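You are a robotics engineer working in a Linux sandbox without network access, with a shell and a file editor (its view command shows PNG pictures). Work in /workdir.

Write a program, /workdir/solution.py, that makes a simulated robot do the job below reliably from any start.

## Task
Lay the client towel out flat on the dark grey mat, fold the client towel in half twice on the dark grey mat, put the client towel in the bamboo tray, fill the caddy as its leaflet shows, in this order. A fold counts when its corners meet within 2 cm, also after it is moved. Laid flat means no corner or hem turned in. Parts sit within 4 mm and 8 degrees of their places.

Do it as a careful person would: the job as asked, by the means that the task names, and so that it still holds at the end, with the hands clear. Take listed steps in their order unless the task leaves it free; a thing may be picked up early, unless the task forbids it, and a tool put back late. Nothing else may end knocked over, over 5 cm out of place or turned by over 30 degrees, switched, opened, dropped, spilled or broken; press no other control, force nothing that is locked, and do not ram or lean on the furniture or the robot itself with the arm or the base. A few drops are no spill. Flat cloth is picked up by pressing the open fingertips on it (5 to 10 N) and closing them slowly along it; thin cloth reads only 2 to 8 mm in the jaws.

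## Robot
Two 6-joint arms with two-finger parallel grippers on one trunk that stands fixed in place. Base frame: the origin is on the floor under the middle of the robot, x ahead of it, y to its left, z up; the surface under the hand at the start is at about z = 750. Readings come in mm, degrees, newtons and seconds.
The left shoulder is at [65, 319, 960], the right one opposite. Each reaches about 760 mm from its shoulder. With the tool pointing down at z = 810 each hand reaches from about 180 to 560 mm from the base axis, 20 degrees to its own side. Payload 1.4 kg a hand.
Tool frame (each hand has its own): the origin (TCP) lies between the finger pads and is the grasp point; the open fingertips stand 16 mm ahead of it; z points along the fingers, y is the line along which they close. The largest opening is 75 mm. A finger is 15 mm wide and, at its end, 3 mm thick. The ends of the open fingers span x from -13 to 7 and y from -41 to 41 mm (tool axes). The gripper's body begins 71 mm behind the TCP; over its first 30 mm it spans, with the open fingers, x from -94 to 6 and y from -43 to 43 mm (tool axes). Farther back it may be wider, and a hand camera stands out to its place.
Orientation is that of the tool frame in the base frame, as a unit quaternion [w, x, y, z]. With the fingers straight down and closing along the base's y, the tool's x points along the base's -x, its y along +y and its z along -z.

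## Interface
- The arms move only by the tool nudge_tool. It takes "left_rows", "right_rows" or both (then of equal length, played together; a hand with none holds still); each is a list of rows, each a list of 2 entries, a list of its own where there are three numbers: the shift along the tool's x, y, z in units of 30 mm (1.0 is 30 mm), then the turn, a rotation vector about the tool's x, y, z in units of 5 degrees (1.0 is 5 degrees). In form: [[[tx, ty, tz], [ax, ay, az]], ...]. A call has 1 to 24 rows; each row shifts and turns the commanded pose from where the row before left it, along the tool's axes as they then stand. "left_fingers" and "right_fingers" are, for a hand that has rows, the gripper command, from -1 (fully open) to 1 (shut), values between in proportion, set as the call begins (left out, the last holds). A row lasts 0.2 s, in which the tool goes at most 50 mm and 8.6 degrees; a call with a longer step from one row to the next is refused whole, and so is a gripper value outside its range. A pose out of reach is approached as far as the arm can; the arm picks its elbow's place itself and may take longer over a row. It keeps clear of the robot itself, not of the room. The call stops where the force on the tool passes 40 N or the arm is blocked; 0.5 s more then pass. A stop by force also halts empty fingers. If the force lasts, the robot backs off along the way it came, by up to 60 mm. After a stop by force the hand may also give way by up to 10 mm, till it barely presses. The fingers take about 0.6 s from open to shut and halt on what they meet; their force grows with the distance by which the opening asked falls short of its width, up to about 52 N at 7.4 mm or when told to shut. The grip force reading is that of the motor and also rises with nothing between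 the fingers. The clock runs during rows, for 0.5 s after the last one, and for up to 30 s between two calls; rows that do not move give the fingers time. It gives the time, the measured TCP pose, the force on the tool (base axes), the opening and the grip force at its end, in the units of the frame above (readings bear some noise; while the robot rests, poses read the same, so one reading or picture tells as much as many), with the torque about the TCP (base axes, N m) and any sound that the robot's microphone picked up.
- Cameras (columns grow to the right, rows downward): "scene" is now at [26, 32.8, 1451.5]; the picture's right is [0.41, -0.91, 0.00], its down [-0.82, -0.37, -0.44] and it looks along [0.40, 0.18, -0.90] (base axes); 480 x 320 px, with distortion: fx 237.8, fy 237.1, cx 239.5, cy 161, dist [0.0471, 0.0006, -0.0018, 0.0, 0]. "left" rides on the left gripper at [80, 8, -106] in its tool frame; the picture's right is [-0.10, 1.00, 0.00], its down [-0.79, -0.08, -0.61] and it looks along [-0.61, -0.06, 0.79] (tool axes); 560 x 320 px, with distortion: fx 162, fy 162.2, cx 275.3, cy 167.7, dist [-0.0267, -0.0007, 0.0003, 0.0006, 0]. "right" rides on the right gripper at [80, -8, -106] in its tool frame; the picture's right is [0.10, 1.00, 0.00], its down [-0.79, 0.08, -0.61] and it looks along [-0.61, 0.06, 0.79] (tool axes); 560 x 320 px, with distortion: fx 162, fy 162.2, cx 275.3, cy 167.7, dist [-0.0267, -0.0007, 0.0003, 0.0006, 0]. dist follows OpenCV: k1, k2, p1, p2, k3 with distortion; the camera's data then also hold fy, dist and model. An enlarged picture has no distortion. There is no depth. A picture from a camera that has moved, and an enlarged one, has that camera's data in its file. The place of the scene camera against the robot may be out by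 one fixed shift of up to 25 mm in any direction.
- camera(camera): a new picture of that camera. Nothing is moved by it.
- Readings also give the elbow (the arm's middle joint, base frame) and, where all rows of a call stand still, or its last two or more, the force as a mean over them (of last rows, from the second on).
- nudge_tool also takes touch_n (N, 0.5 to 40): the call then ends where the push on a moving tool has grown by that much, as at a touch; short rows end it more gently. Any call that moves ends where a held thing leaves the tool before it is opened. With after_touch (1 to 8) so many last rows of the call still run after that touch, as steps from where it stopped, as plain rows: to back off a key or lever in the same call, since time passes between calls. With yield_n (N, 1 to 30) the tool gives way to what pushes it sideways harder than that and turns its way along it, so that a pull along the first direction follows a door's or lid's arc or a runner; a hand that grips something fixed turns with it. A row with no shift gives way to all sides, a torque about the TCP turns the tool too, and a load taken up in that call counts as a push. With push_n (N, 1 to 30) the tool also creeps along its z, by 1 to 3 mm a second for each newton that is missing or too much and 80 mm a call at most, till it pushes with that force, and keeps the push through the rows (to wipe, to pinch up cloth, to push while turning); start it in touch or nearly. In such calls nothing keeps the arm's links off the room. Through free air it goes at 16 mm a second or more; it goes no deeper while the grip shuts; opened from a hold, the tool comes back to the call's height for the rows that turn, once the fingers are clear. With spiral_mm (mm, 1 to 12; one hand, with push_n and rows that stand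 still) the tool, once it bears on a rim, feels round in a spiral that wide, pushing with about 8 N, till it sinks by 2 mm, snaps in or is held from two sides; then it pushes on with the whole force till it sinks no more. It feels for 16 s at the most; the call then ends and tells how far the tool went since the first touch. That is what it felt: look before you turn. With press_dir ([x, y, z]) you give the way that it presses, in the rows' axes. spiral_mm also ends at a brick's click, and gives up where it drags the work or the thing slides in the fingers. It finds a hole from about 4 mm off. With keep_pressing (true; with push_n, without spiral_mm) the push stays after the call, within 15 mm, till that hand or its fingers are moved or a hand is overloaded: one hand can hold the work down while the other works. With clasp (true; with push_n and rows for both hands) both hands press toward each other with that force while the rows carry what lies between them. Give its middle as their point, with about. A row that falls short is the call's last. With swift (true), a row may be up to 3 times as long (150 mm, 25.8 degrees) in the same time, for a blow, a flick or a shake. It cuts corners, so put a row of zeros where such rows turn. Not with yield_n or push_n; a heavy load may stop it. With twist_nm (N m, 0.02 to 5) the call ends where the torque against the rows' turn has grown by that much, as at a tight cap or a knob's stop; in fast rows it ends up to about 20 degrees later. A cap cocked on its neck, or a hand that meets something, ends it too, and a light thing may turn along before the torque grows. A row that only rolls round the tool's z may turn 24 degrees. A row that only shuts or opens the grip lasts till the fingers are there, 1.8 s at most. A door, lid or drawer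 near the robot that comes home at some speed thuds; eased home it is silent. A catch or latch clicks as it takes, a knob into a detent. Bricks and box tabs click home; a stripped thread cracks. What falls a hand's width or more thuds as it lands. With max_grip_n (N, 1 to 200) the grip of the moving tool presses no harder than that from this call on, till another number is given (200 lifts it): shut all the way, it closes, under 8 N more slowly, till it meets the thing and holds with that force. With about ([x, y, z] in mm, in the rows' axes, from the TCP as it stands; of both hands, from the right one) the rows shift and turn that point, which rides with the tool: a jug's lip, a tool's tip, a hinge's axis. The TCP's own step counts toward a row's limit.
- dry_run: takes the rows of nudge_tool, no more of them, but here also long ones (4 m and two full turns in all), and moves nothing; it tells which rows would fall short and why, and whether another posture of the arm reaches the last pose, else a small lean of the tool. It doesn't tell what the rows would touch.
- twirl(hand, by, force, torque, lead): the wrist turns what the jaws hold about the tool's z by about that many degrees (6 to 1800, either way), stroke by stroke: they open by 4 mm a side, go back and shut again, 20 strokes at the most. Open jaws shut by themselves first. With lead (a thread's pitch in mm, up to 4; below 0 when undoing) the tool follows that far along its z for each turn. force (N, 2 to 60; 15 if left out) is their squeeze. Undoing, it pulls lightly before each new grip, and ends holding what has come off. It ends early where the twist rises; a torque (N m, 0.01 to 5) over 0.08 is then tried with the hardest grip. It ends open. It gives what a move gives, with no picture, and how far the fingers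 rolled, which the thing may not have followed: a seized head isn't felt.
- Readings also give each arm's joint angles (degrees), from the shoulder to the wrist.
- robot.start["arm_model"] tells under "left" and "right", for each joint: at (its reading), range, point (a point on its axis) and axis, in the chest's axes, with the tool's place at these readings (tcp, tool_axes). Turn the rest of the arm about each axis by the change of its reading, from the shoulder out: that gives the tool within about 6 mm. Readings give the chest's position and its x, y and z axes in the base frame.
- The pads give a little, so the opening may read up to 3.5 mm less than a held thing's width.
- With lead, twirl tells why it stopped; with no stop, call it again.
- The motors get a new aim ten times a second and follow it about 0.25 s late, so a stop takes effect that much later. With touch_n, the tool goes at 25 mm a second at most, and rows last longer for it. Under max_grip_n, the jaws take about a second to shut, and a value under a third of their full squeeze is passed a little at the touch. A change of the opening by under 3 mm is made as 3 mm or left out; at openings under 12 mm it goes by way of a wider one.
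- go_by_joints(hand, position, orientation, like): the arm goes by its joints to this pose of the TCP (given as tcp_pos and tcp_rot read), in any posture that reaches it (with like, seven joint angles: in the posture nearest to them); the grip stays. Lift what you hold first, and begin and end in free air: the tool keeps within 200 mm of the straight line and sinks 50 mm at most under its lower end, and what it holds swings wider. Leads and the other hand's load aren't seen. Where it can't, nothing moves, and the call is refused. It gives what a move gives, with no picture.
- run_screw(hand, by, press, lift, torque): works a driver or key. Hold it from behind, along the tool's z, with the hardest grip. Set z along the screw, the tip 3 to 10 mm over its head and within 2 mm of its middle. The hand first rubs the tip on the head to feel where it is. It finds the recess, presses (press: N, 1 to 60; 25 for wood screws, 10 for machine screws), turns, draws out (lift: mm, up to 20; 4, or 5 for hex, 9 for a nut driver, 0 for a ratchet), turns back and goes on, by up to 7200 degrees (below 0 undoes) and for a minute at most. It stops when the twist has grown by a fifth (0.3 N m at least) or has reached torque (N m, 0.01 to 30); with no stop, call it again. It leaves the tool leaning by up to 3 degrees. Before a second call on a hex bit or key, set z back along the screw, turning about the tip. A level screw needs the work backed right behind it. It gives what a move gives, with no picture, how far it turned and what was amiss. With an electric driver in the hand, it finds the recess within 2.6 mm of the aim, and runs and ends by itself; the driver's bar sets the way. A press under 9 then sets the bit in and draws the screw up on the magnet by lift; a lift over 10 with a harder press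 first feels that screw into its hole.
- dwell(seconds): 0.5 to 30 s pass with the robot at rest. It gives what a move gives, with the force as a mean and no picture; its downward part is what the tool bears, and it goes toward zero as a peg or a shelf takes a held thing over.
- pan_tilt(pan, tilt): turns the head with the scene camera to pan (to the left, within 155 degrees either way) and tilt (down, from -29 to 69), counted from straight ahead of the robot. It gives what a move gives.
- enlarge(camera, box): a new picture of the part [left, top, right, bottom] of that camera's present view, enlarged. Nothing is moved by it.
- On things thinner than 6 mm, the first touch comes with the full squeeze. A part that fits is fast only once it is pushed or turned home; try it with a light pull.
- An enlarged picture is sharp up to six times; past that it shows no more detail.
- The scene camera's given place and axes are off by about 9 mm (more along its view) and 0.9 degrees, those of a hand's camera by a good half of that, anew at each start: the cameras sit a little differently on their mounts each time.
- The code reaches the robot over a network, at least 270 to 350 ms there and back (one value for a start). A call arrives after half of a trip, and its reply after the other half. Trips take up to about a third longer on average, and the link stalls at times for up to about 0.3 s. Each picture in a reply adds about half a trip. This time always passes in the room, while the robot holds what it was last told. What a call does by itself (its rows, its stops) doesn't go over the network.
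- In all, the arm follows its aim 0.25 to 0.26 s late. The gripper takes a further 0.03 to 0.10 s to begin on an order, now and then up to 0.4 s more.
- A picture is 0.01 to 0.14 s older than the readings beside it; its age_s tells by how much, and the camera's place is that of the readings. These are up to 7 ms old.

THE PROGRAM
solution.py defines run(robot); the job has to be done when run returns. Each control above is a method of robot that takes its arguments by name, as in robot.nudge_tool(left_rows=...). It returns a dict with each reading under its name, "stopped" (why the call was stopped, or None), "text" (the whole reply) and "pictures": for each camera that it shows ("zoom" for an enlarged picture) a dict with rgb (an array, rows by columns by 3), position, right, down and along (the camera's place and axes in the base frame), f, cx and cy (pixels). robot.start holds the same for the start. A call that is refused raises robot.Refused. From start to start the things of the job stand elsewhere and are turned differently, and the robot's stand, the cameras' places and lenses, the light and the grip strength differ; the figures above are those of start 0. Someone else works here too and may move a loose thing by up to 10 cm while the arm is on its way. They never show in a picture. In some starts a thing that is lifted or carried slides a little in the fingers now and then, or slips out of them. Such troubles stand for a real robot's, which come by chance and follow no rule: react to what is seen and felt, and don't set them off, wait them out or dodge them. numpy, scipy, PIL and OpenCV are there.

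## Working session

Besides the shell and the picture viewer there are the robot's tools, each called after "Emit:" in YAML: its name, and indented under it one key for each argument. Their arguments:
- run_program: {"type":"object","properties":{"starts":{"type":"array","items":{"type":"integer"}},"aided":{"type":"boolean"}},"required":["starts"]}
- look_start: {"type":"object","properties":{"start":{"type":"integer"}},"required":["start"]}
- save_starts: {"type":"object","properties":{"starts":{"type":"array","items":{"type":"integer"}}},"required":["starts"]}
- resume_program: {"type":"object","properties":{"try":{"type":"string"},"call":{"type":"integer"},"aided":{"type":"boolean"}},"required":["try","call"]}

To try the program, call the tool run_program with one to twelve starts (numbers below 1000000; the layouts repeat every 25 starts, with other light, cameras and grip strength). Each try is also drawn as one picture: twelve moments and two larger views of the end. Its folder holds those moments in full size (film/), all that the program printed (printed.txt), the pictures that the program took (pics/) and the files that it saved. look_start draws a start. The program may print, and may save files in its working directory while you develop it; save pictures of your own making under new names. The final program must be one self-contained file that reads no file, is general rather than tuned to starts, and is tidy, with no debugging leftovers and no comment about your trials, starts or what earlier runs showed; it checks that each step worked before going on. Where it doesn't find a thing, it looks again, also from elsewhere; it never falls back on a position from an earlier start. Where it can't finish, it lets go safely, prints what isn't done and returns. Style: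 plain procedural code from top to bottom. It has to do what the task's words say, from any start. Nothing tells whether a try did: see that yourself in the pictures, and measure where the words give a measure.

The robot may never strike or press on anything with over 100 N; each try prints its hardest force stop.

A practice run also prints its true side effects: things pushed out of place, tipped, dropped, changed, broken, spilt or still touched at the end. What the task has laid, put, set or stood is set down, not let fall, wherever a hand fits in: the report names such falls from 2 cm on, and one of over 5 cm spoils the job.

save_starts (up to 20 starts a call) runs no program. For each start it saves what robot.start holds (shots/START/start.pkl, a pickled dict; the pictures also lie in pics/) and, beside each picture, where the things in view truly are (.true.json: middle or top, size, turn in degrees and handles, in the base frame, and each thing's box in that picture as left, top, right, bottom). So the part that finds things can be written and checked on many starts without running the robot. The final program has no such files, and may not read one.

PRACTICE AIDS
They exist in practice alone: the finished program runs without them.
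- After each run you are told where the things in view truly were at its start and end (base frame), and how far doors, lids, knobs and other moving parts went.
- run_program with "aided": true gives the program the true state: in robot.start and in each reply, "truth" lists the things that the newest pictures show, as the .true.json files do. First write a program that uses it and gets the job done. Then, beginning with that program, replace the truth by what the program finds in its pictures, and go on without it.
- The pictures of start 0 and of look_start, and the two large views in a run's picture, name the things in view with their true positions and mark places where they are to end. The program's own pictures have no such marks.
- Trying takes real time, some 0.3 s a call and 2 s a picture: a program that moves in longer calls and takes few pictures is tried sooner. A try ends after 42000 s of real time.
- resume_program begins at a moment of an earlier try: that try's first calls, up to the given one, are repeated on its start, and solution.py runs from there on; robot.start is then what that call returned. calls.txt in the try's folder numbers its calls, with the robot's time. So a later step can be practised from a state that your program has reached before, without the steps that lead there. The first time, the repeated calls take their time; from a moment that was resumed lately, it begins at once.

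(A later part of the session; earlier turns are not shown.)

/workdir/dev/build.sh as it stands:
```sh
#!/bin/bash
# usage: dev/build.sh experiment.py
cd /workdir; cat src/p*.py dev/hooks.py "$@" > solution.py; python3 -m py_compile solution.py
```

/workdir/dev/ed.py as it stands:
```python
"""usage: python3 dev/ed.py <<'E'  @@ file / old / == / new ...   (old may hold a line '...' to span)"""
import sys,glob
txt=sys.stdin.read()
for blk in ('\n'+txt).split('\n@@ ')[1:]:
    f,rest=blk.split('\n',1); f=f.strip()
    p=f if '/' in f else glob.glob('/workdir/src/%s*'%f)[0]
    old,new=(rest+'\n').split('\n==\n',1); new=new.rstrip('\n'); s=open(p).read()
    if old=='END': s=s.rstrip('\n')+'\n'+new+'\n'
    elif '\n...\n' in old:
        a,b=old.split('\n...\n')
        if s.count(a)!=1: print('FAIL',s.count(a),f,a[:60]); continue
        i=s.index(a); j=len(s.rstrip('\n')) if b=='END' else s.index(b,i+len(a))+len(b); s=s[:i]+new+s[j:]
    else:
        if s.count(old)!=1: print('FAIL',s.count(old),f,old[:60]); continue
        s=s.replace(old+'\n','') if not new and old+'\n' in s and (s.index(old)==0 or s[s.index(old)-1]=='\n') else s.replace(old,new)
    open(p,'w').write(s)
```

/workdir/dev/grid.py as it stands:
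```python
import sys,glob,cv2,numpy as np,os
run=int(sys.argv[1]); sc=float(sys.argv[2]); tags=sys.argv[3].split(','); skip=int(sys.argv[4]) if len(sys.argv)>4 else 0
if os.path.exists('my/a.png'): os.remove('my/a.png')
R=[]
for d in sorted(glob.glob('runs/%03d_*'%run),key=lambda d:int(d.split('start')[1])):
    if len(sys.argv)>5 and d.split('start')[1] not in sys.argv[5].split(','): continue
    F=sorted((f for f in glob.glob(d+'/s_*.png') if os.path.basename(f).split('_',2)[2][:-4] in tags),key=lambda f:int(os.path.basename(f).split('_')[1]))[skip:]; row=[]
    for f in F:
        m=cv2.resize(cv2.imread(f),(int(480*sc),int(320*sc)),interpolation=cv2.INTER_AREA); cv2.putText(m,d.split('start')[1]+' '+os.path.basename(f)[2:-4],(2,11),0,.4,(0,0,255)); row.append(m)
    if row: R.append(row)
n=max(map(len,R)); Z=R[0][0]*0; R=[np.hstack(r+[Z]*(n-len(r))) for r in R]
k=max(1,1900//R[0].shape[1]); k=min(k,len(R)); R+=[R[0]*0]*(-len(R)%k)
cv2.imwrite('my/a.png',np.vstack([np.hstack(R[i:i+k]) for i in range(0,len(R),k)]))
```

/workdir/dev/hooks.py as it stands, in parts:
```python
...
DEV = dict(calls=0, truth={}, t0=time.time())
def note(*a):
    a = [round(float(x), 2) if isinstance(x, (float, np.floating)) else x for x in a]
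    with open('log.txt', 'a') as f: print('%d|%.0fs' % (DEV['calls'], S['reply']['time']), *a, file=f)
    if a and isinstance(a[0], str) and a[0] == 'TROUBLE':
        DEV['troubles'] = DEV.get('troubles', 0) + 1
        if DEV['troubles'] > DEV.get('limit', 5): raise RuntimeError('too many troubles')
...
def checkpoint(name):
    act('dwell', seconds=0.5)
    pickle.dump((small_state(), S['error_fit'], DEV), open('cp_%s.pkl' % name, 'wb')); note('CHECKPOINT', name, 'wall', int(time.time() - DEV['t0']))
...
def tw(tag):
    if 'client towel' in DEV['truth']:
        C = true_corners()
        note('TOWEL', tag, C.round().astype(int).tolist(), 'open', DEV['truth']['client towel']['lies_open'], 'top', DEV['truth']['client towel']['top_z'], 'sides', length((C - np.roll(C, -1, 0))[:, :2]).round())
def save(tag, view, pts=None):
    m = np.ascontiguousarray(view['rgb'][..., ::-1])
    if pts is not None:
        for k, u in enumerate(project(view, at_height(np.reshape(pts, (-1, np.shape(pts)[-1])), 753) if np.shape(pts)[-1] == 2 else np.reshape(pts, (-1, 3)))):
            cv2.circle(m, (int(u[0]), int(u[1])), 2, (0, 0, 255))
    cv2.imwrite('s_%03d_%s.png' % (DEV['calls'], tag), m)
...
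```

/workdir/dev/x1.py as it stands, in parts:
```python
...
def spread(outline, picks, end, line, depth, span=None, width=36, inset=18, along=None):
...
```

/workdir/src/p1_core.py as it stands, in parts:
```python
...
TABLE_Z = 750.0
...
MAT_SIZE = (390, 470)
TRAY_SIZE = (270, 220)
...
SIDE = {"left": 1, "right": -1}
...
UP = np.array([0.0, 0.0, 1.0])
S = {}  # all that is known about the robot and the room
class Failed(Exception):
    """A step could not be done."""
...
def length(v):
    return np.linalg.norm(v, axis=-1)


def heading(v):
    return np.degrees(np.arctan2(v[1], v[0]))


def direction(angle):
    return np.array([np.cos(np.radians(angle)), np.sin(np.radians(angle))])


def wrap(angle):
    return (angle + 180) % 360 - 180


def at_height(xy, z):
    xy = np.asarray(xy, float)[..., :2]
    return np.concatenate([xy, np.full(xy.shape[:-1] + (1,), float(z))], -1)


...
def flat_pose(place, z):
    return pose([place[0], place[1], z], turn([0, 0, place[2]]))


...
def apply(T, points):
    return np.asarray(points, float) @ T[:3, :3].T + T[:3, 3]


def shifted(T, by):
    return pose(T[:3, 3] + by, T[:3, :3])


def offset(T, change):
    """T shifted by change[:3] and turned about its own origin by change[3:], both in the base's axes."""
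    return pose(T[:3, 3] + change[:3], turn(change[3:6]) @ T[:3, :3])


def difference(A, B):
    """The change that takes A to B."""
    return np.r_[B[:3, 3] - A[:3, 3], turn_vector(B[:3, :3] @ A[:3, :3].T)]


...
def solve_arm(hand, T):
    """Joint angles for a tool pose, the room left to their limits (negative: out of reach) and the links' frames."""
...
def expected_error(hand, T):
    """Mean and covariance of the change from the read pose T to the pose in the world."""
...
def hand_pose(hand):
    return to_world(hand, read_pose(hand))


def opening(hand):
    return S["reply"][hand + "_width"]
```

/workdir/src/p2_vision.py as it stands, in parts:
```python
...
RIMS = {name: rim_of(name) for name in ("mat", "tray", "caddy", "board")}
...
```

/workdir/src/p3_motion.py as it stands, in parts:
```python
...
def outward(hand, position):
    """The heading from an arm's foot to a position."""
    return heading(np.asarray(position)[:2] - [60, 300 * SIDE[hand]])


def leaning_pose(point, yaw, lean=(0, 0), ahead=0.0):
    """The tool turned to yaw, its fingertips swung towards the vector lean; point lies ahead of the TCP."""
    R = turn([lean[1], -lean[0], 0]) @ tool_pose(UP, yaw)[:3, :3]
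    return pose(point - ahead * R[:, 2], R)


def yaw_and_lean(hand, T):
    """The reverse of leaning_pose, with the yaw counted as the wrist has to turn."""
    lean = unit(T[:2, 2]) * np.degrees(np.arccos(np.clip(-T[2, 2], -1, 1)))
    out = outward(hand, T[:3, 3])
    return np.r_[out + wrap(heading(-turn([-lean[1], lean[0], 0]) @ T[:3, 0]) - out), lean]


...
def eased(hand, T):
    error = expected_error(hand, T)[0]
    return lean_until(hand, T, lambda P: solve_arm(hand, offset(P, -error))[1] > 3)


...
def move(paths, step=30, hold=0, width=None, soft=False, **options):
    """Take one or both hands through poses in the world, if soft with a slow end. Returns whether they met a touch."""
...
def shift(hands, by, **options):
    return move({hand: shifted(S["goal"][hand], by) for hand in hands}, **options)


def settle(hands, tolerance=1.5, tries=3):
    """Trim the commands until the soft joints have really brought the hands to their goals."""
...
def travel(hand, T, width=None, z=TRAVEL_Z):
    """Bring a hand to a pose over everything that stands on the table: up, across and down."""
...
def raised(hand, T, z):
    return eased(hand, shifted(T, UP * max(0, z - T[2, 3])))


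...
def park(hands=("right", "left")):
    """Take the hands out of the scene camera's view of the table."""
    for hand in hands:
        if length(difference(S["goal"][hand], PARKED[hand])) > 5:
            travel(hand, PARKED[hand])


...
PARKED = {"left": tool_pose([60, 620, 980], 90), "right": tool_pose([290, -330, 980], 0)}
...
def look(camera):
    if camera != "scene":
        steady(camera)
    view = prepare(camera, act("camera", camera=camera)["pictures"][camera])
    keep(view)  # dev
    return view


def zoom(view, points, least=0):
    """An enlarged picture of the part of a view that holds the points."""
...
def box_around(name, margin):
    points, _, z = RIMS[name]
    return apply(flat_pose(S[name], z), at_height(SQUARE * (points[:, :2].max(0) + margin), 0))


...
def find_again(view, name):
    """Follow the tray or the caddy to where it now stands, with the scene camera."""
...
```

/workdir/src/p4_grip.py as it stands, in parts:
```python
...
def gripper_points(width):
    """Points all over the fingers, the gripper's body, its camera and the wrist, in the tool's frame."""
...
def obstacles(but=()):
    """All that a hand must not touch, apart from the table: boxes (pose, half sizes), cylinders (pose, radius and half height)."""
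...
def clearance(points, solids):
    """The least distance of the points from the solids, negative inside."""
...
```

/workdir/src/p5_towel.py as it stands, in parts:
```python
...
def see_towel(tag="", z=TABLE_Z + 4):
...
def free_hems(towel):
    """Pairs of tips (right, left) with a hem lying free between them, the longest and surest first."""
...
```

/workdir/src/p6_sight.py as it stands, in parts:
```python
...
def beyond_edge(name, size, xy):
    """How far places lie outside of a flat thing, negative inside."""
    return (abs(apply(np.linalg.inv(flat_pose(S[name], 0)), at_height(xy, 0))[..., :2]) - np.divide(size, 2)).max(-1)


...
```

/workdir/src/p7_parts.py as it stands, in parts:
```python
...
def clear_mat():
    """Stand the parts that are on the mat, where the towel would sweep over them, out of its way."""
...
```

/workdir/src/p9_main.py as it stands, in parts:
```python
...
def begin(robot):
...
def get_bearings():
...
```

```bash
cd /workdir && python3 dev/ed.py <<'E'
@@ p2
np.arange(-400, 900, cell)
==
np.arange(-560, 900, cell)
@@ p2
def locate_hand(views, names=("mat", "tray", "caddy")):
==
def locate_hand(views):
@@ p2
{name: S[name] for name in names}
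==
{name: S[name] for name in RIMS if name in S["regions"]}
@@ p5
TOWEL_SIZE = np.array([280.0, 400.0])
==
TOWEL_SIZE = np.array([285.0, 390.0])
INSET = 20.0  # how far inside a corner the cloth is pinched
@@ p5
def cloth_pose(hand, tip, yaw, width, turns=(0, 180), freedom=60):
...
END
==
def corners_of(outline):
    """The four corners of a towel that lies about square to the robot: near right, far right, far left, near left."""
    angle = (cv2.minAreaRect(outline.astype(np.float32))[2] + 45) % 90 - 45
    return outline[np.argmax(outline @ direction(angle + np.array([-135, -45, 45, 135])), 0)]


def lies_flat(towel):
    """Whether the towel lies across the mat in its full size, with four square corners and straight hems."""
    corners = corners_of(towel["outline"])
    sides = length(np.roll(corners, -1, 0) - corners)
    square = [any(length(tip["at"] - corner) < 10 and 72 < tip["angle"] < 108 for tip in towel["tips"]) for corner in corners]
    dent = max(abs(cv2.pointPolygonTest(corners.astype(np.float32), point, True)) for point in towel["outline"][::3])
    note("FLAT?", corners.ravel(), sides, square, dent, beyond_edge("mat", MAT_SIZE, corners).max())  # dev
    return all(square) and all(sides > np.tile(TOWEL_SIZE, 2) - 18) and dent < 15 and beyond_edge("mat", MAT_SIZE, corners).max() < 8


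def cloth_pose(hand, xy, yaw, width, turns=(0, 180), freedom=90):
    """A free pose in reach with the fingertips on the table at xy, as upright and as near to a wished yaw as can be."""
    tip, points, solids = at_height(xy, TABLE_Z), gripper_points(width), obstacles()
    error = expected_error(hand, eased(hand, leaning_pose(tip, outward(hand, tip), ahead=16)))[0]
    options = [(abs(extra) + 1.5 * abs(pitch) + 0.1 * abs(wrap(yaw + flip - outward(hand, tip))), yaw + flip + extra, pitch)
               for flip in turns for extra in range(-freedom, freedom + 1, 10) for pitch in range(-20, 46, 5)]
    for _, angle, pitch in sorted(options):
        T = leaning_pose(tip, angle, pitch * direction(angle), 16)
        if all(solve_arm(hand, offset(shifted(T, z * UP), -error))[1] > 6 for z in (-10, 60)) and clearance(apply(T, points), solids) > 6:
            return T
    raise Failed("the %s hand has no room at the towel" % hand)


def pinch(hand, T, width):
    """Press the open fingertips on the cloth and close them along it."""
    travel(hand, shifted(T, 90 * UP), width=75)
    locate_hand([look(hand)])
    move({hand: shifted(T, 22 * UP)}, width=width, soft=True)
    settle([hand], 2)
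    move({hand: shifted(T, -12 * UP)}, step=4, touch_n=6)
    shift([hand], 0, hold=3, push_n=7, keep_pressing=True)
    shift([hand], 0, hold=7, width=0, push_n=7, max_grip_n=200)
    note("pinch", hand, T[:3, 3], yaw_and_lean(hand, T), "shut", difference(T, hand_pose(hand))[:3], "w", opening(hand))  # dev
    check_hold([hand])


def holds_cloth(hand):
    return 0.8 < opening(hand) < 25


def check_hold(hands):
    for hand in hands:
        if not holds_cloth(hand):
            raise Failed("the %s hand has no hold on the towel" % hand)


def take_corner(hand, tip):
    """Pinch the towel just inside a corner. Gives the hand's yaw, counted from the corner's inward heading."""
    T = cloth_pose(hand, tip["at"] + INSET * direction(tip["inward"]), tip["inward"], 70)
    pinch(hand, T, 70)
    return yaw_and_lean(hand, T)[0] - tip["inward"]


def fingertips(hand):
    return apply(hand_pose(hand), [0, 0, 16])


def aloft(hand, xy, height, yaw, lean=(0, 0)):
    """A pose in reach with the fingertips at a height over the table."""
    return eased(hand, leaning_pose(at_height(xy, TABLE_Z + height), outward(hand, xy) + wrap(yaw - outward(hand, xy)), lean, 16))


def let_go(hands, width):
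    shift(hands, 0, hold=2, width=width)
    shift(hands, 50 * UP, step=15)


def lay_out(grips, right, left, corner_angle, depth):
    """Lift the towel by two held corners and draw it down on to the table towards the robot, till they lie at right and left.

    It hangs by depth below them; at each of them the cloth lies about corner_angle off the line between the two."""
    ends, along = {"right": np.array(right), "left": np.array(left)}, heading(np.subtract(left, right))
    last = {hand: yaw_and_lean(hand, cloth_pose(hand, ends[hand], along - 90 - SIDE[hand] * (90 - corner_angle) + grips[hand], 50, [0], 180))
            for hand in SIDE}
    first = {hand: yaw_and_lean(hand, S["goal"][hand]) for hand in SIDE}
    a, b = (fingertips(hand)[:2] for hand in ("right", "left"))
    run_in = min(depth + 80, 650 - max(right[0], left[0]))
    before = np.r_[(a + b) / 2, length(b - a), along + wrap(heading(b - a) - along)]
    after = np.r_[(ends["right"] + ends["left"]) / 2 + [run_in, 0], length(ends["left"] - ends["right"]), along]
    note("lay", before, after, first, last)  # dev
    paths = {hand: [raised(hand, S["goal"][hand], TABLE_Z + 80)] for hand in SIDE}
    for share, height in ((0, 220), (0, depth + 40), (1 / 3, depth + 50), (2 / 3, depth + 50), (1, depth + 30)):
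        x, y, span, angle = before + share * (after - before)
        for hand in SIDE:
            yaw = first[hand][0] + share * (last[hand][0] - first[hand][0])
            paths[hand].append(aloft(hand, [x, y] + SIDE[hand] * span / 2 * direction(angle), height, yaw))
    move(paths, step=22, hold=5)
    v = look("scene"); tw("sheet"); save("sheet", zoom(v, [at_height(ends[h] + [run_in, 0], z) for h in SIDE for z in (750, 820 + depth)])); note("F", S["reply"]["left_ft_force"], S["reply"]["right_ft_force"], opening("left"), opening("right"))  # dev
    check_hold(SIDE)
    way = ((run_in - 20, depth - 55), (depth - 40, depth - 70), (70, 40), (20, 15), (0, 8))
    move({hand: [aloft(hand, ends[hand] + [ahead, 0], height, last[hand][0], last[hand][1:] * (ahead < 100)) for ahead, height in way]
          for hand in SIDE}, step=20)
    let_go(list(SIDE), 50)


def work_edge():
    """The right end of the room that it takes to spread the towel."""
    return min(-50, S["mat"][1] - 290)


def spread_by_diagonal(towel):
    """Hang the towel from one corner, take the lowest corner too and lay it down as a triangle, where a whole hem lies free."""
    middle, y, way = towel["outline"].mean(0), work_edge(), direction(60)
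    tips = [tip for tip in towel["tips"] if length(tip["at"] - [60, 300]) < 640]
    if not tips:
        raise Failed("no corner of the towel shows")
    grips = {"left": take_corner("left", max(tips, key=lambda tip: length(tip["at"] - middle) + tip["at"] @ [.5, .15] - tip["angle"]))}
    yaw, foot = yaw_and_lean("left", S["goal"]["left"])[0], np.array([305, y + 30])
    over = np.clip(middle + [60, 0], [330, 0], [480, S["mat"][1]])
    move({"left": [raised("left", S["goal"]["left"], TABLE_Z + 80), aloft("left", over, 300, yaw), aloft("left", over, 510, yaw / 2)]}, step=25)
    check_hold(["left"])
    move({"left": aloft("left", foot, 510, yaw / 2)}, step=15, hold=5)
    move({"left": [aloft("left", foot + far * way, height, yaw / 2) for far, height in ((0, 460), (220, 300), (390, 220))]}, step=20, hold=2)
    check_hold(["left"])
    grips["right"] = take_corner("right", min(see_towel("tail")["tips"], key=lambda tip: tip["at"] @ way))
    lay_out(grips, (290, y + 10), (255, y + 455), 0, 230)


def spread_by_hem(right, left):
    """Take the towel by the two ends of a hem and lay it out; by a long hem, it comes to lie across the mat."""
    grips = {"right": take_corner("right", right), "left": take_corner("left", left)}
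    span = length(fingertips("left") - fingertips("right")) + 3
    if length(left["at"] - right["at"]) > 320:
        y = S["mat"][1] - MAT_SIZE[1] / 2
        y = np.clip(box_around("caddy", 0)[:, 1].min() - TOWEL_SIZE[1] - 15, y + 5, y + 20) + 0.7 * INSET
        lay_out(grips, (240, y), (240, y + max(span, TOWEL_SIZE[1] - 40)), 45, TOWEL_SIZE[0])
    else:
        lay_out(grips, (235, -65), (235, span - 65), 45, TOWEL_SIZE[1])


def put_towel_down():
    """After a mishap: lay down what the hands still hold of the towel."""
    hands = [hand for hand in SIDE if holds_cloth(hand) and fingertips(hand)[2] > TABLE_Z + 40]
    for hand in SIDE:
        if hand not in hands and S["goal"][hand] is not PARKED[hand]:
            let_go([hand], 50)
            park([hand])
    ends = {"right": (300, work_edge() + 130), "left": (300, work_edge() + 130 + 90 * len(hands) ** 2)}
    if hands:
        move({hand: [aloft(hand, np.add(ends[hand], [ahead, 0]), height, 0) for ahead, height in ((200, 330), (0, 15))] for hand in hands}, step=20)
        let_go(hands, 50)


def spread_towel():
    """Lay the towel out flat on the mat. Gives its corners."""
    hem_failed = False
    for _ in range(10):
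        park()
        towel = see_towel("state")
        checkpoint("u%d" % _)  # dev
        if lies_flat(towel):
            return corners_of(towel["outline"])
        hems = free_hems(towel) if towel["share"] > (0.7 if hem_failed else 0.35) else []
        note("hems", [(round(s, 2), a["at"].round(), b["at"].round()) for s, a, b in hems[:3]])  # dev
        hem_failed = bool(hems) and hems[0][0] > 2
        try:
            if hem_failed:
                spread_by_hem(*hems[0][1:])
            else:
                spread_by_diagonal(towel)
        except Failed as trouble:
            print("Trying again, because", trouble)
            note("TROUBLE", trouble)  # dev
            put_towel_down()
    raise Failed("the towel does not lie flat")


def slide_tray(place):
    """Take the tray by its right rim and slide it to a place."""
    def grip(at, z):
        return leaning_pose(apply(flat_pose(at, z), [0, 3 - TRAY_SIZE[1] / 2, 0]), at[2], ahead=16)

    S["regions"].pop("tray", None)
    for _ in range(4):
        travel("right", shifted(grip(S["tray"], TABLE_Z + 150), [30, 60, 0]), width=75)
        find_again(look("right"), "tray")
        if length((S["tray"] - place) * [1, 1, 2]) < 15:
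            return
        move({"right": [grip(S["tray"], TABLE_Z + z) for z in (60, 30)]}, width=36, soft=True)
        settle(["right"], 2)
        move({"right": grip(S["tray"], TABLE_Z - 12)}, step=4, touch_n=6)
        z = fingertips("right")[2] + 3
        move({"right": grip(S["tray"], z)}, width=0, hold=4, max_grip_n=200)
        note("tray", S["tray"], place, z, opening("right"))  # dev
        if 1 < opening("right") < 15:
            move({"right": grip(place, z)}, step=14, hold=1)
            S["tray"] = np.array(place)
        let_go(["right"], 30)
    raise Failed("the tray could not be slid")


def make_room():
    """Slide the tray off the mat for the time that the towel is spread."""
    S["tray_home"] = S["tray"]
    slide_tray(S["tray"] - [0, max(0, box_around("tray", 0)[:, 1].max() - work_edge() + 60), 0])
E
cat > dev/x6.py <<'E'

def run(robot):
    begin(robot); DEV['limit'] = 3
    try:
        get_bearings(); clear_mat(); make_room(); spread_towel(); note('DONE')
    except Exception:
        note(traceback.format_exc()[-600:])
E
sed -i 's/^    for _ in range(10):\n        park()/XX/' src/p5_towel.py; python3 dev/ed.py <<'E'
@@ p5
        checkpoint("u%d" % _)  # dev
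==
        checkpoint("u%d" % _); assert _ < DEV.get("spreads", 99) or lies_flat(towel)  # dev
@@ dev/x6.py
DEV['limit'] = 3
==
DEV.update(limit=3, spreads=4)
E
dev/build.sh dev/x6.py
```

```text
(no output)
```

Emit:
run_program:
  starts: [7,9,11,12,16,20]
  aided: true

```text
start 7: the program ran to its end; ended at 461 s after 215 calls; force stops 0; side effects: towel tray was pushed out of place; picture: runs/024_start7/film.png
truly, at the start (base frame, mm): client towel middle [303.0, 175.0, 779.0], its own corners [[186.0, 153.0, 753.0], [329.0, 190.0, 753.0], [443.0, 201.0, 753.0], [196.0, 166.0, 789.0]], 19% lying open; dark grey mat top [380.0, 250.0, 750.0], turned -90.0 degrees; bamboo tray top [349.0, -90.0, 754.0], turned -85.0 degrees; manicure caddy middle [488.0, 588.0, 770.0], turned -97.0 degrees; base coat bottle middle [385.0, 559.0, 797.0], turned 157.0 degrees; cherry polish bottle middle [313.0, 498.0, 797.0], turned 143.0 degrees; top coat bottle middle [311.0, 659.0, 797.0], turned -167.0 degrees; nail prep bottle middle [299.0, 568.0, 797.0], turned 167.0 degrees; small oil bottle middle [228.0, 609.0, 797.0], turned -3.0 degrees; hand cream tube middle [379.0, 512.0, 800.0], turned 168.0 degrees; nail dusting brush middle [385.0, 728.0, 765.0], turned -1.0 degrees; bamboo tray middle [349.0, -90.0, 760.0], turned -85.0 degrees; caddy board middle [383.0, 586.0, 754.0], turned -96.0 degrees
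truly, at the end (base frame, mm): client towel middle [350.0, 197.0, 755.0], its own corners [[472.0, 150.0, 760.0], [498.0, 386.0, 755.0], [201.0, 376.0, 753.0], [208.0, 38.0, 792.0]], 84% lying open; dark grey mat top [380.0, 250.0, 750.0], turned -90.0 degrees; bamboo tray top [342.0, -213.0, 754.0], turned -85.0 degrees; manicure caddy middle [488.0, 588.0, 770.0], turned -97.0 degrees; base coat bottle middle [385.0, 559.0, 797.0], turned 157.0 degrees; cherry polish bottle middle [313.0, 498.0, 797.0], turned 143.0 degrees; top coat bottle middle [311.0, 659.0, 797.0], turned -167.0 degrees; nail prep bottle middle [299.0, 568.0, 797.0], turned 167.0 degrees; small oil bottle middle [228.0, 609.0, 797.0], turned -3.0 degrees; hand cream tube middle [379.0, 512.0, 800.0], turned 168.0 degrees; nail dusting brush middle [385.0, 728.0, 765.0], turned -1.0 degrees; bamboo tray middle [342.0, -213.0, 760.0], turned -85.0 degrees; caddy board middle [383.0, 586.0, 754.0], turned -96.0 degrees
Trying again, because the left hand has no room at the towel

start 9: the program ran to its end; ended at 390 s after 182 calls; force stops 0; side effects: towel tray was pushed out of place; picture: runs/024_start9/film.png
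truly, at the start (base frame, mm): client towel middle [300.0, 162.0, 778.0], its own corners [[223.0, 94.0, 753.0], [318.0, 191.0, 753.0], [424.0, 236.0, 753.0], [208.0, 112.0, 773.0]], 18% lying open; dark grey mat top [380.0, 150.0, 750.0], turned -90.0 degrees; bamboo tray top [333.0, -106.0, 754.0], turned -94.0 degrees; manicure caddy middle [488.0, 493.0, 770.0], turned -94.0 degrees; base coat bottle middle [348.0, 523.0, 797.0], turned 9.0 degrees; cherry polish bottle middle [383.0, 418.0, 797.0], turned -44.0 degrees; top coat bottle middle [337.0, 591.0, 797.0], turned 151.0 degrees; nail prep bottle middle [389.0, 588.0, 797.0], turned 160.0 degrees; small oil bottle middle [270.0, 578.0, 797.0], turned 111.0 degrees; hand cream tube middle [313.0, 426.0, 800.0], turned 48.0 degrees; nail dusting brush middle [241.0, 522.0, 796.0], turned 92.0 degrees; bamboo tray middle [333.0, -106.0, 760.0], turned -94.0 degrees; caddy board middle [388.0, 501.0, 754.0], turned -94.0 degrees
truly, at the end (base frame, mm): client towel middle [370.0, 77.0, 754.0], its own corners [[570.0, -59.0, 753.0], [181.0, -67.0, 761.0], [267.0, 160.0, 758.0], [548.0, 237.0, 753.0]], 92% lying open; dark grey mat top [380.0, 150.0, 750.0], turned -90.0 degrees; bamboo tray top [327.0, -311.0, 754.0], turned -96.0 degrees; manicure caddy middle [488.0, 493.0, 770.0], turned -94.0 degrees; base coat bottle middle [348.0, 523.0, 797.0], turned 9.0 degrees; cherry polish bottle middle [383.0, 418.0, 797.0], turned -44.0 degrees; top coat bottle middle [337.0, 591.0, 797.0], turned 151.0 degrees; nail prep bottle middle [389.0, 588.0, 797.0], turned 160.0 degrees; small oil bottle middle [270.0, 578.0, 797.0], turned 111.0 degrees; hand cream tube middle [313.0, 426.0, 800.0], turned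 48.0 degrees; nail dusting brush middle [241.0, 522.0, 796.0], turned 92.0 degrees; bamboo tray middle [327.0, -311.0, 760.0], turned -96.0 degrees; caddy board middle [388.0, 501.0, 754.0], turned -94.0 degrees
Trying again, because the right hand has no hold on the towel
Trying again, because the right hand has no hold on the towel

start 11: the program ran to its end; ended at 329 s after 150 calls; force stops 0; side effects: towel tray was pushed out of place; picture: runs/024_start11/film.png
truly, at the start (base frame, mm): client towel middle [336.0, 267.0, 773.0], its own corners [[235.0, 224.0, 753.0], [353.0, 299.0, 753.0], [475.0, 340.0, 753.0], [238.0, 235.0, 786.0]], 25% lying open; dark grey mat top [380.0, 300.0, 750.0], turned -90.0 degrees; bamboo tray top [380.0, -50.0, 754.0], turned -101.0 degrees; manicure caddy middle [470.0, 637.0, 770.0], turned 109.0 degrees; base coat bottle middle [207.0, 730.0, 797.0], turned -1.0 degrees; cherry polish bottle middle [318.0, 572.0, 797.0], turned -24.0 degrees; top coat bottle middle [244.0, 645.0, 797.0], turned 171.0 degrees; nail prep bottle middle [287.0, 755.0, 797.0], turned 123.0 degrees; small oil bottle middle [329.0, 659.0, 797.0], turned -130.0 degrees; hand cream tube middle [268.0, 699.0, 800.0], turned 28.0 degrees; nail dusting brush middle [360.0, 739.0, 796.0], turned -169.0 degrees; bamboo tray middle [380.0, -50.0, 760.0], turned -101.0 degrees; caddy board middle [376.0, 678.0, 754.0], turned -81.0 degrees
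truly, at the end (base frame, mm): client towel middle [359.0, 283.0, 753.0], its own corners [[507.0, 85.0, 753.0], [487.0, 480.0, 755.0], [200.0, 468.0, 754.0], [220.0, 92.0, 766.0]], 96% lying open; dark grey mat top [380.0, 300.0, 750.0], turned -90.0 degrees; bamboo tray top [375.0, -228.0, 754.0], turned -104.0 degrees; manicure caddy middle [470.0, 637.0, 770.0], turned 109.0 degrees; base coat bottle middle [207.0, 730.0, 797.0], turned -1.0 degrees; cherry polish bottle middle [318.0, 572.0, 797.0], turned -24.0 degrees; top coat bottle middle [244.0, 645.0, 797.0], turned 171.0 degrees; nail prep bottle middle [287.0, 755.0, 797.0], turned 123.0 degrees; small oil bottle middle [329.0, 659.0, 797.0], turned -130.0 degrees; hand cream tube middle [268.0, 699.0, 800.0], turned 28.0 degrees; nail dusting brush middle [360.0, 739.0, 796.0], turned -169.0 degrees; bamboo tray middle [375.0, -228.0, 760.0], turned -104.0 degrees; caddy board middle [376.0, 678.0, 754.0], turned -81.0 degrees

start 12: the program ran to its end; ended at 636 s after 269 calls; force stops 0; side effects: towel tray was pushed out of place; client towel is still touched; picture: runs/024_start12/film.png
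truly, at the start (base frame, mm): client towel middle [362.0, 184.0, 778.0], its own corners [[267.0, 137.0, 753.0], [385.0, 210.0, 753.0], [495.0, 238.0, 753.0], [261.0, 160.0, 783.0]], 18% lying open; dark grey mat top [380.0, 250.0, 750.0], turned -90.0 degrees; bamboo tray top [372.0, -99.0, 754.0], turned -91.0 degrees; manicure caddy middle [467.0, 580.0, 770.0], turned -93.0 degrees; base coat bottle middle [236.0, 630.0, 797.0], turned -107.0 degrees; cherry polish bottle middle [374.0, 545.0, 797.0], turned 40.0 degrees; top coat bottle middle [338.0, 752.0, 764.0], turned -3.0 degrees; nail prep bottle middle [325.0, 620.0, 797.0], turned 134.0 degrees; small oil bottle middle [235.0, 497.0, 797.0], turned 18.0 degrees; hand cream tube middle [229.0, 578.0, 800.0], turned 125.0 degrees; nail dusting brush middle [295.0, 536.0, 796.0], turned -101.0 degrees; bamboo tray middle [372.0, -99.0, 760.0], turned -91.0 degrees; caddy board middle [367.0, 585.0, 754.0], turned -93.0 degrees
truly, at the end (base frame, mm): client towel middle [343.0, 240.0, 754.0], its own corners [[493.0, 53.0, 753.0], [453.0, 446.0, 754.0], [192.0, 407.0, 782.0], [234.0, 54.0, 781.0]], 91% lying open; dark grey mat top [380.0, 250.0, 750.0], turned -90.0 degrees; bamboo tray top [366.0, -220.0, 754.0], turned -92.0 degrees; manicure caddy middle [467.0, 580.0, 770.0], turned -93.0 degrees; cherry polish bottle middle [374.0, 545.0, 797.0], turned 40.0 degrees; nail prep bottle middle [325.0, 620.0, 797.0], turned 134.0 degrees; small oil bottle middle [235.0, 497.0, 797.0], turned 18.0 degrees; hand cream tube middle [229.0, 578.0, 800.0], turned 125.0 degrees; nail dusting brush middle [295.0, 536.0, 796.0], turned -101.0 degrees; caddy board middle [367.0, 585.0, 754.0], turned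 -93.0 degrees; bamboo tray middle [366.0, -220.0, 760.0], turned -92.0 degrees
Looking again, because the base coat is not where it was
Looking again, because the base coat is not where it was
Looking again, because the base coat is not where it was
Trying again, because the left hand has no hold on the towel

start 16: the program ran to its end; ended at 488 s after 219 calls; force stops 0; side effects: towel tray was pushed out of place; picture: runs/024_start16/film.png
truly, at the start (base frame, mm): client towel middle [380.0, 159.0, 779.0], its own corners [[286.0, 103.0, 753.0], [385.0, 152.0, 753.0], [509.0, 235.0, 753.0], [283.0, 111.0, 766.0]], 19% lying open; dark grey mat top [380.0, 250.0, 750.0], turned -90.0 degrees; bamboo tray top [371.0, -17.0, 754.0], turned -76.0 degrees; manicure caddy middle [473.0, 507.0, 770.0], turned 89.0 degrees; base coat bottle middle [194.0, 558.0, 797.0], turned 87.0 degrees; cherry polish bottle middle [388.0, 601.0, 797.0], turned 92.0 degrees; top coat bottle middle [355.0, 540.0, 797.0], turned 99.0 degrees; nail prep bottle middle [423.0, 745.0, 764.0], turned -3.0 degrees; small oil bottle middle [296.0, 759.0, 764.0], turned 176.0 degrees; hand cream tube middle [224.0, 611.0, 800.0], turned -25.0 degrees; nail dusting brush middle [278.0, 500.0, 796.0], turned -116.0 degrees; bamboo tray middle [371.0, -17.0, 760.0], turned -76.0 degrees; caddy board middle [355.0, 594.0, 754.0], turned -94.0 degrees
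truly, at the end (base frame, mm): client towel middle [299.0, 162.0, 754.0], its own corners [[377.0, -52.0, 753.0], [479.0, 326.0, 753.0], [187.0, 368.0, 759.0], [138.0, -1.0, 759.0]], 91% lying open; dark grey mat top [380.0, 250.0, 750.0], turned -90.0 degrees; bamboo tray top [373.0, -243.0, 754.0], turned -79.0 degrees; manicure caddy middle [473.0, 507.0, 770.0], turned 89.0 degrees; base coat bottle middle [194.0, 558.0, 797.0], turned 87.0 degrees; cherry polish bottle middle [388.0, 601.0, 797.0], turned 92.0 degrees; top coat bottle middle [355.0, 540.0, 797.0], turned 99.0 degrees; nail prep bottle middle [423.0, 745.0, 764.0], turned -3.0 degrees; small oil bottle middle [296.0, 759.0, 764.0], turned 176.0 degrees; hand cream tube middle [224.0, 611.0, 800.0], turned -25.0 degrees; nail dusting brush middle [278.0, 500.0, 796.0], turned -116.0 degrees; bamboo tray middle [373.0, -243.0, 760.0], turned -79.0 degrees; caddy board middle [355.0, 594.0, 754.0], turned -94.0 degrees
Trying again, because the left hand has no hold on the towel

start 20: the program ran to its end; ended at 472 s after 213 calls; force stops 0; side effects: towel tray was pushed out of place; picture: runs/024_start20/film.png
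truly, at the start (base frame, mm): client towel middle [380.0, 177.0, 778.0], its own corners [[292.0, 121.0, 753.0], [401.0, 203.0, 753.0], [511.0, 242.0, 753.0], [286.0, 131.0, 779.0]], 19% lying open; dark grey mat top [380.0, 250.0, 750.0], turned -90.0 degrees; bamboo tray top [347.0, -139.0, 754.0], turned -96.0 degrees; manicure caddy middle [477.0, 604.0, 770.0], turned -96.0 degrees; base coat bottle middle [240.0, 645.0, 797.0], turned -85.0 degrees; cherry polish bottle middle [379.0, 538.0, 797.0], turned 89.0 degrees; top coat bottle middle [379.0, 666.0, 797.0], turned 25.0 degrees; nail prep bottle middle [328.0, 703.0, 797.0], turned 94.0 degrees; small oil bottle middle [265.0, 553.0, 797.0], turned 9.0 degrees; hand cream tube middle [255.0, 696.0, 800.0], turned 39.0 degrees; nail dusting brush middle [311.0, 605.0, 796.0], turned 144.0 degrees; bamboo tray middle [347.0, -139.0, 760.0], turned -96.0 degrees; caddy board middle [377.0, 614.0, 754.0], turned -96.0 degrees
truly, at the end (base frame, mm): client towel middle [355.0, 207.0, 754.0], its own corners [[214.0, 9.0, 753.0], [196.0, 390.0, 755.0], [494.0, 409.0, 753.0], [489.0, 13.0, 753.0]], 96% lying open; dark grey mat top [380.0, 250.0, 750.0], turned -90.0 degrees; bamboo tray top [345.0, -220.0, 754.0], turned -96.0 degrees; manicure caddy middle [477.0, 604.0, 770.0], turned -96.0 degrees; base coat bottle middle [240.0, 645.0, 797.0], turned -85.0 degrees; cherry polish bottle middle [379.0, 538.0, 797.0], turned 89.0 degrees; top coat bottle middle [379.0, 666.0, 797.0], turned 25.0 degrees; nail prep bottle middle [328.0, 703.0, 797.0], turned 94.0 degrees; small oil bottle middle [265.0, 553.0, 797.0], turned 9.0 degrees; hand cream tube middle [255.0, 696.0, 800.0], turned 39.0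 degrees; nail dusting brush middle [311.0, 605.0, 796.0], turned 144.0 degrees; bamboo tray middle [345.0, -220.0, 760.0], turned -96.0 degrees; caddy board middle [377.0, 614.0, 754.0], turned -96.0 degrees
Trying again, because the left hand has no room at the towel
```

```bash
cd /workdir; python3 dev/grid.py 24 0.42 state,tail,sheet; for d in runs/024_*; do echo == $d; grep "TROUBLE\|STOP\|DONE\|Error\|Failed\|CHECK" $d/log.txt | cut -c1-150 | paste -sd' '; done
```

```text
== runs/024_start11
74|152s CHECKPOINT u0 wall 284 115|250s CHECKPOINT u1 wall 575 150|329s CHECKPOINT u2 wall 737 150|329s DONE
== runs/024_start12
69|143s TROUBLE the base coat is not where it was 100|226s TROUBLE the base coat is not where it was 131|306s TROUBLE the base coat is not where it was 176|410s CHECKPOINT u0 wall 671 219|518s CHECKPOINT u1 wall 977 254|597s CHECKPOINT u2 wall 1176 269|635s TROUBLE the left hand has no hold on the towel     get_bearings(); clear_mat(); make_room(); spread_towel(); note('DONE')     note("TROUBLE", trouble)  # dev     if DEV['troubles'] > DEV.get('limit', 5): raise RuntimeError('too many troubles') RuntimeError: too many troubles
== runs/024_start16
80|169s CHECKPOINT u0 wall 301 120|263s CHECKPOINT u1 wall 540 155|344s CHECKPOINT u2 wall 722 188|422s CHECKPOINT u3 wall 966 205|462s TROUBLE the left hand has no hold on the towel 219|488s CHECKPOINT u4 wall 1145     get_bearings(); clear_mat(); make_room(); spread_towel(); note('DONE') AssertionError
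== runs/024_start20
82|157s CHECKPOINT u0 wall 283 127|270s CHECKPOINT u1 wall 629 159|344s CHECKPOINT u2 wall 796 195|434s CHECKPOINT u3 wall 1100 202|454s TROUBLE the left hand has no room at the towel 213|471s CHECKPOINT u4 wall 1176     get_bearings(); clear_mat(); make_room(); spread_towel(); note('DONE') AssertionError
== runs/024_start7
84|166s CHECKPOINT u0 wall 290 124|261s CHECKPOINT u1 wall 581 157|335s CHECKPOINT u2 wall 750 196|426s CHECKPOINT u3 wall 994 204|444s TROUBLE the left hand has no room at the towel 215|461s CHECKPOINT u4 wall 1065     get_bearings(); clear_mat(); make_room(); spread_towel(); note('DONE') AssertionError
== runs/024_start9
77|156s CHECKPOINT u0 wall 290 114|250s CHECKPOINT u1 wall 619 147|332s CHECKPOINT u2 wall 796 154|345s TROUBLE the right hand has no hold on the towel 165|361s CHECKPOINT u3 wall 817 171|373s TROUBLE the right hand has no hold on the towel 182|390s CHECKPOINT u4 wall 838     get_bearings(); clear_mat(); make_room(); spread_towel(); note('DONE') AssertionError
```

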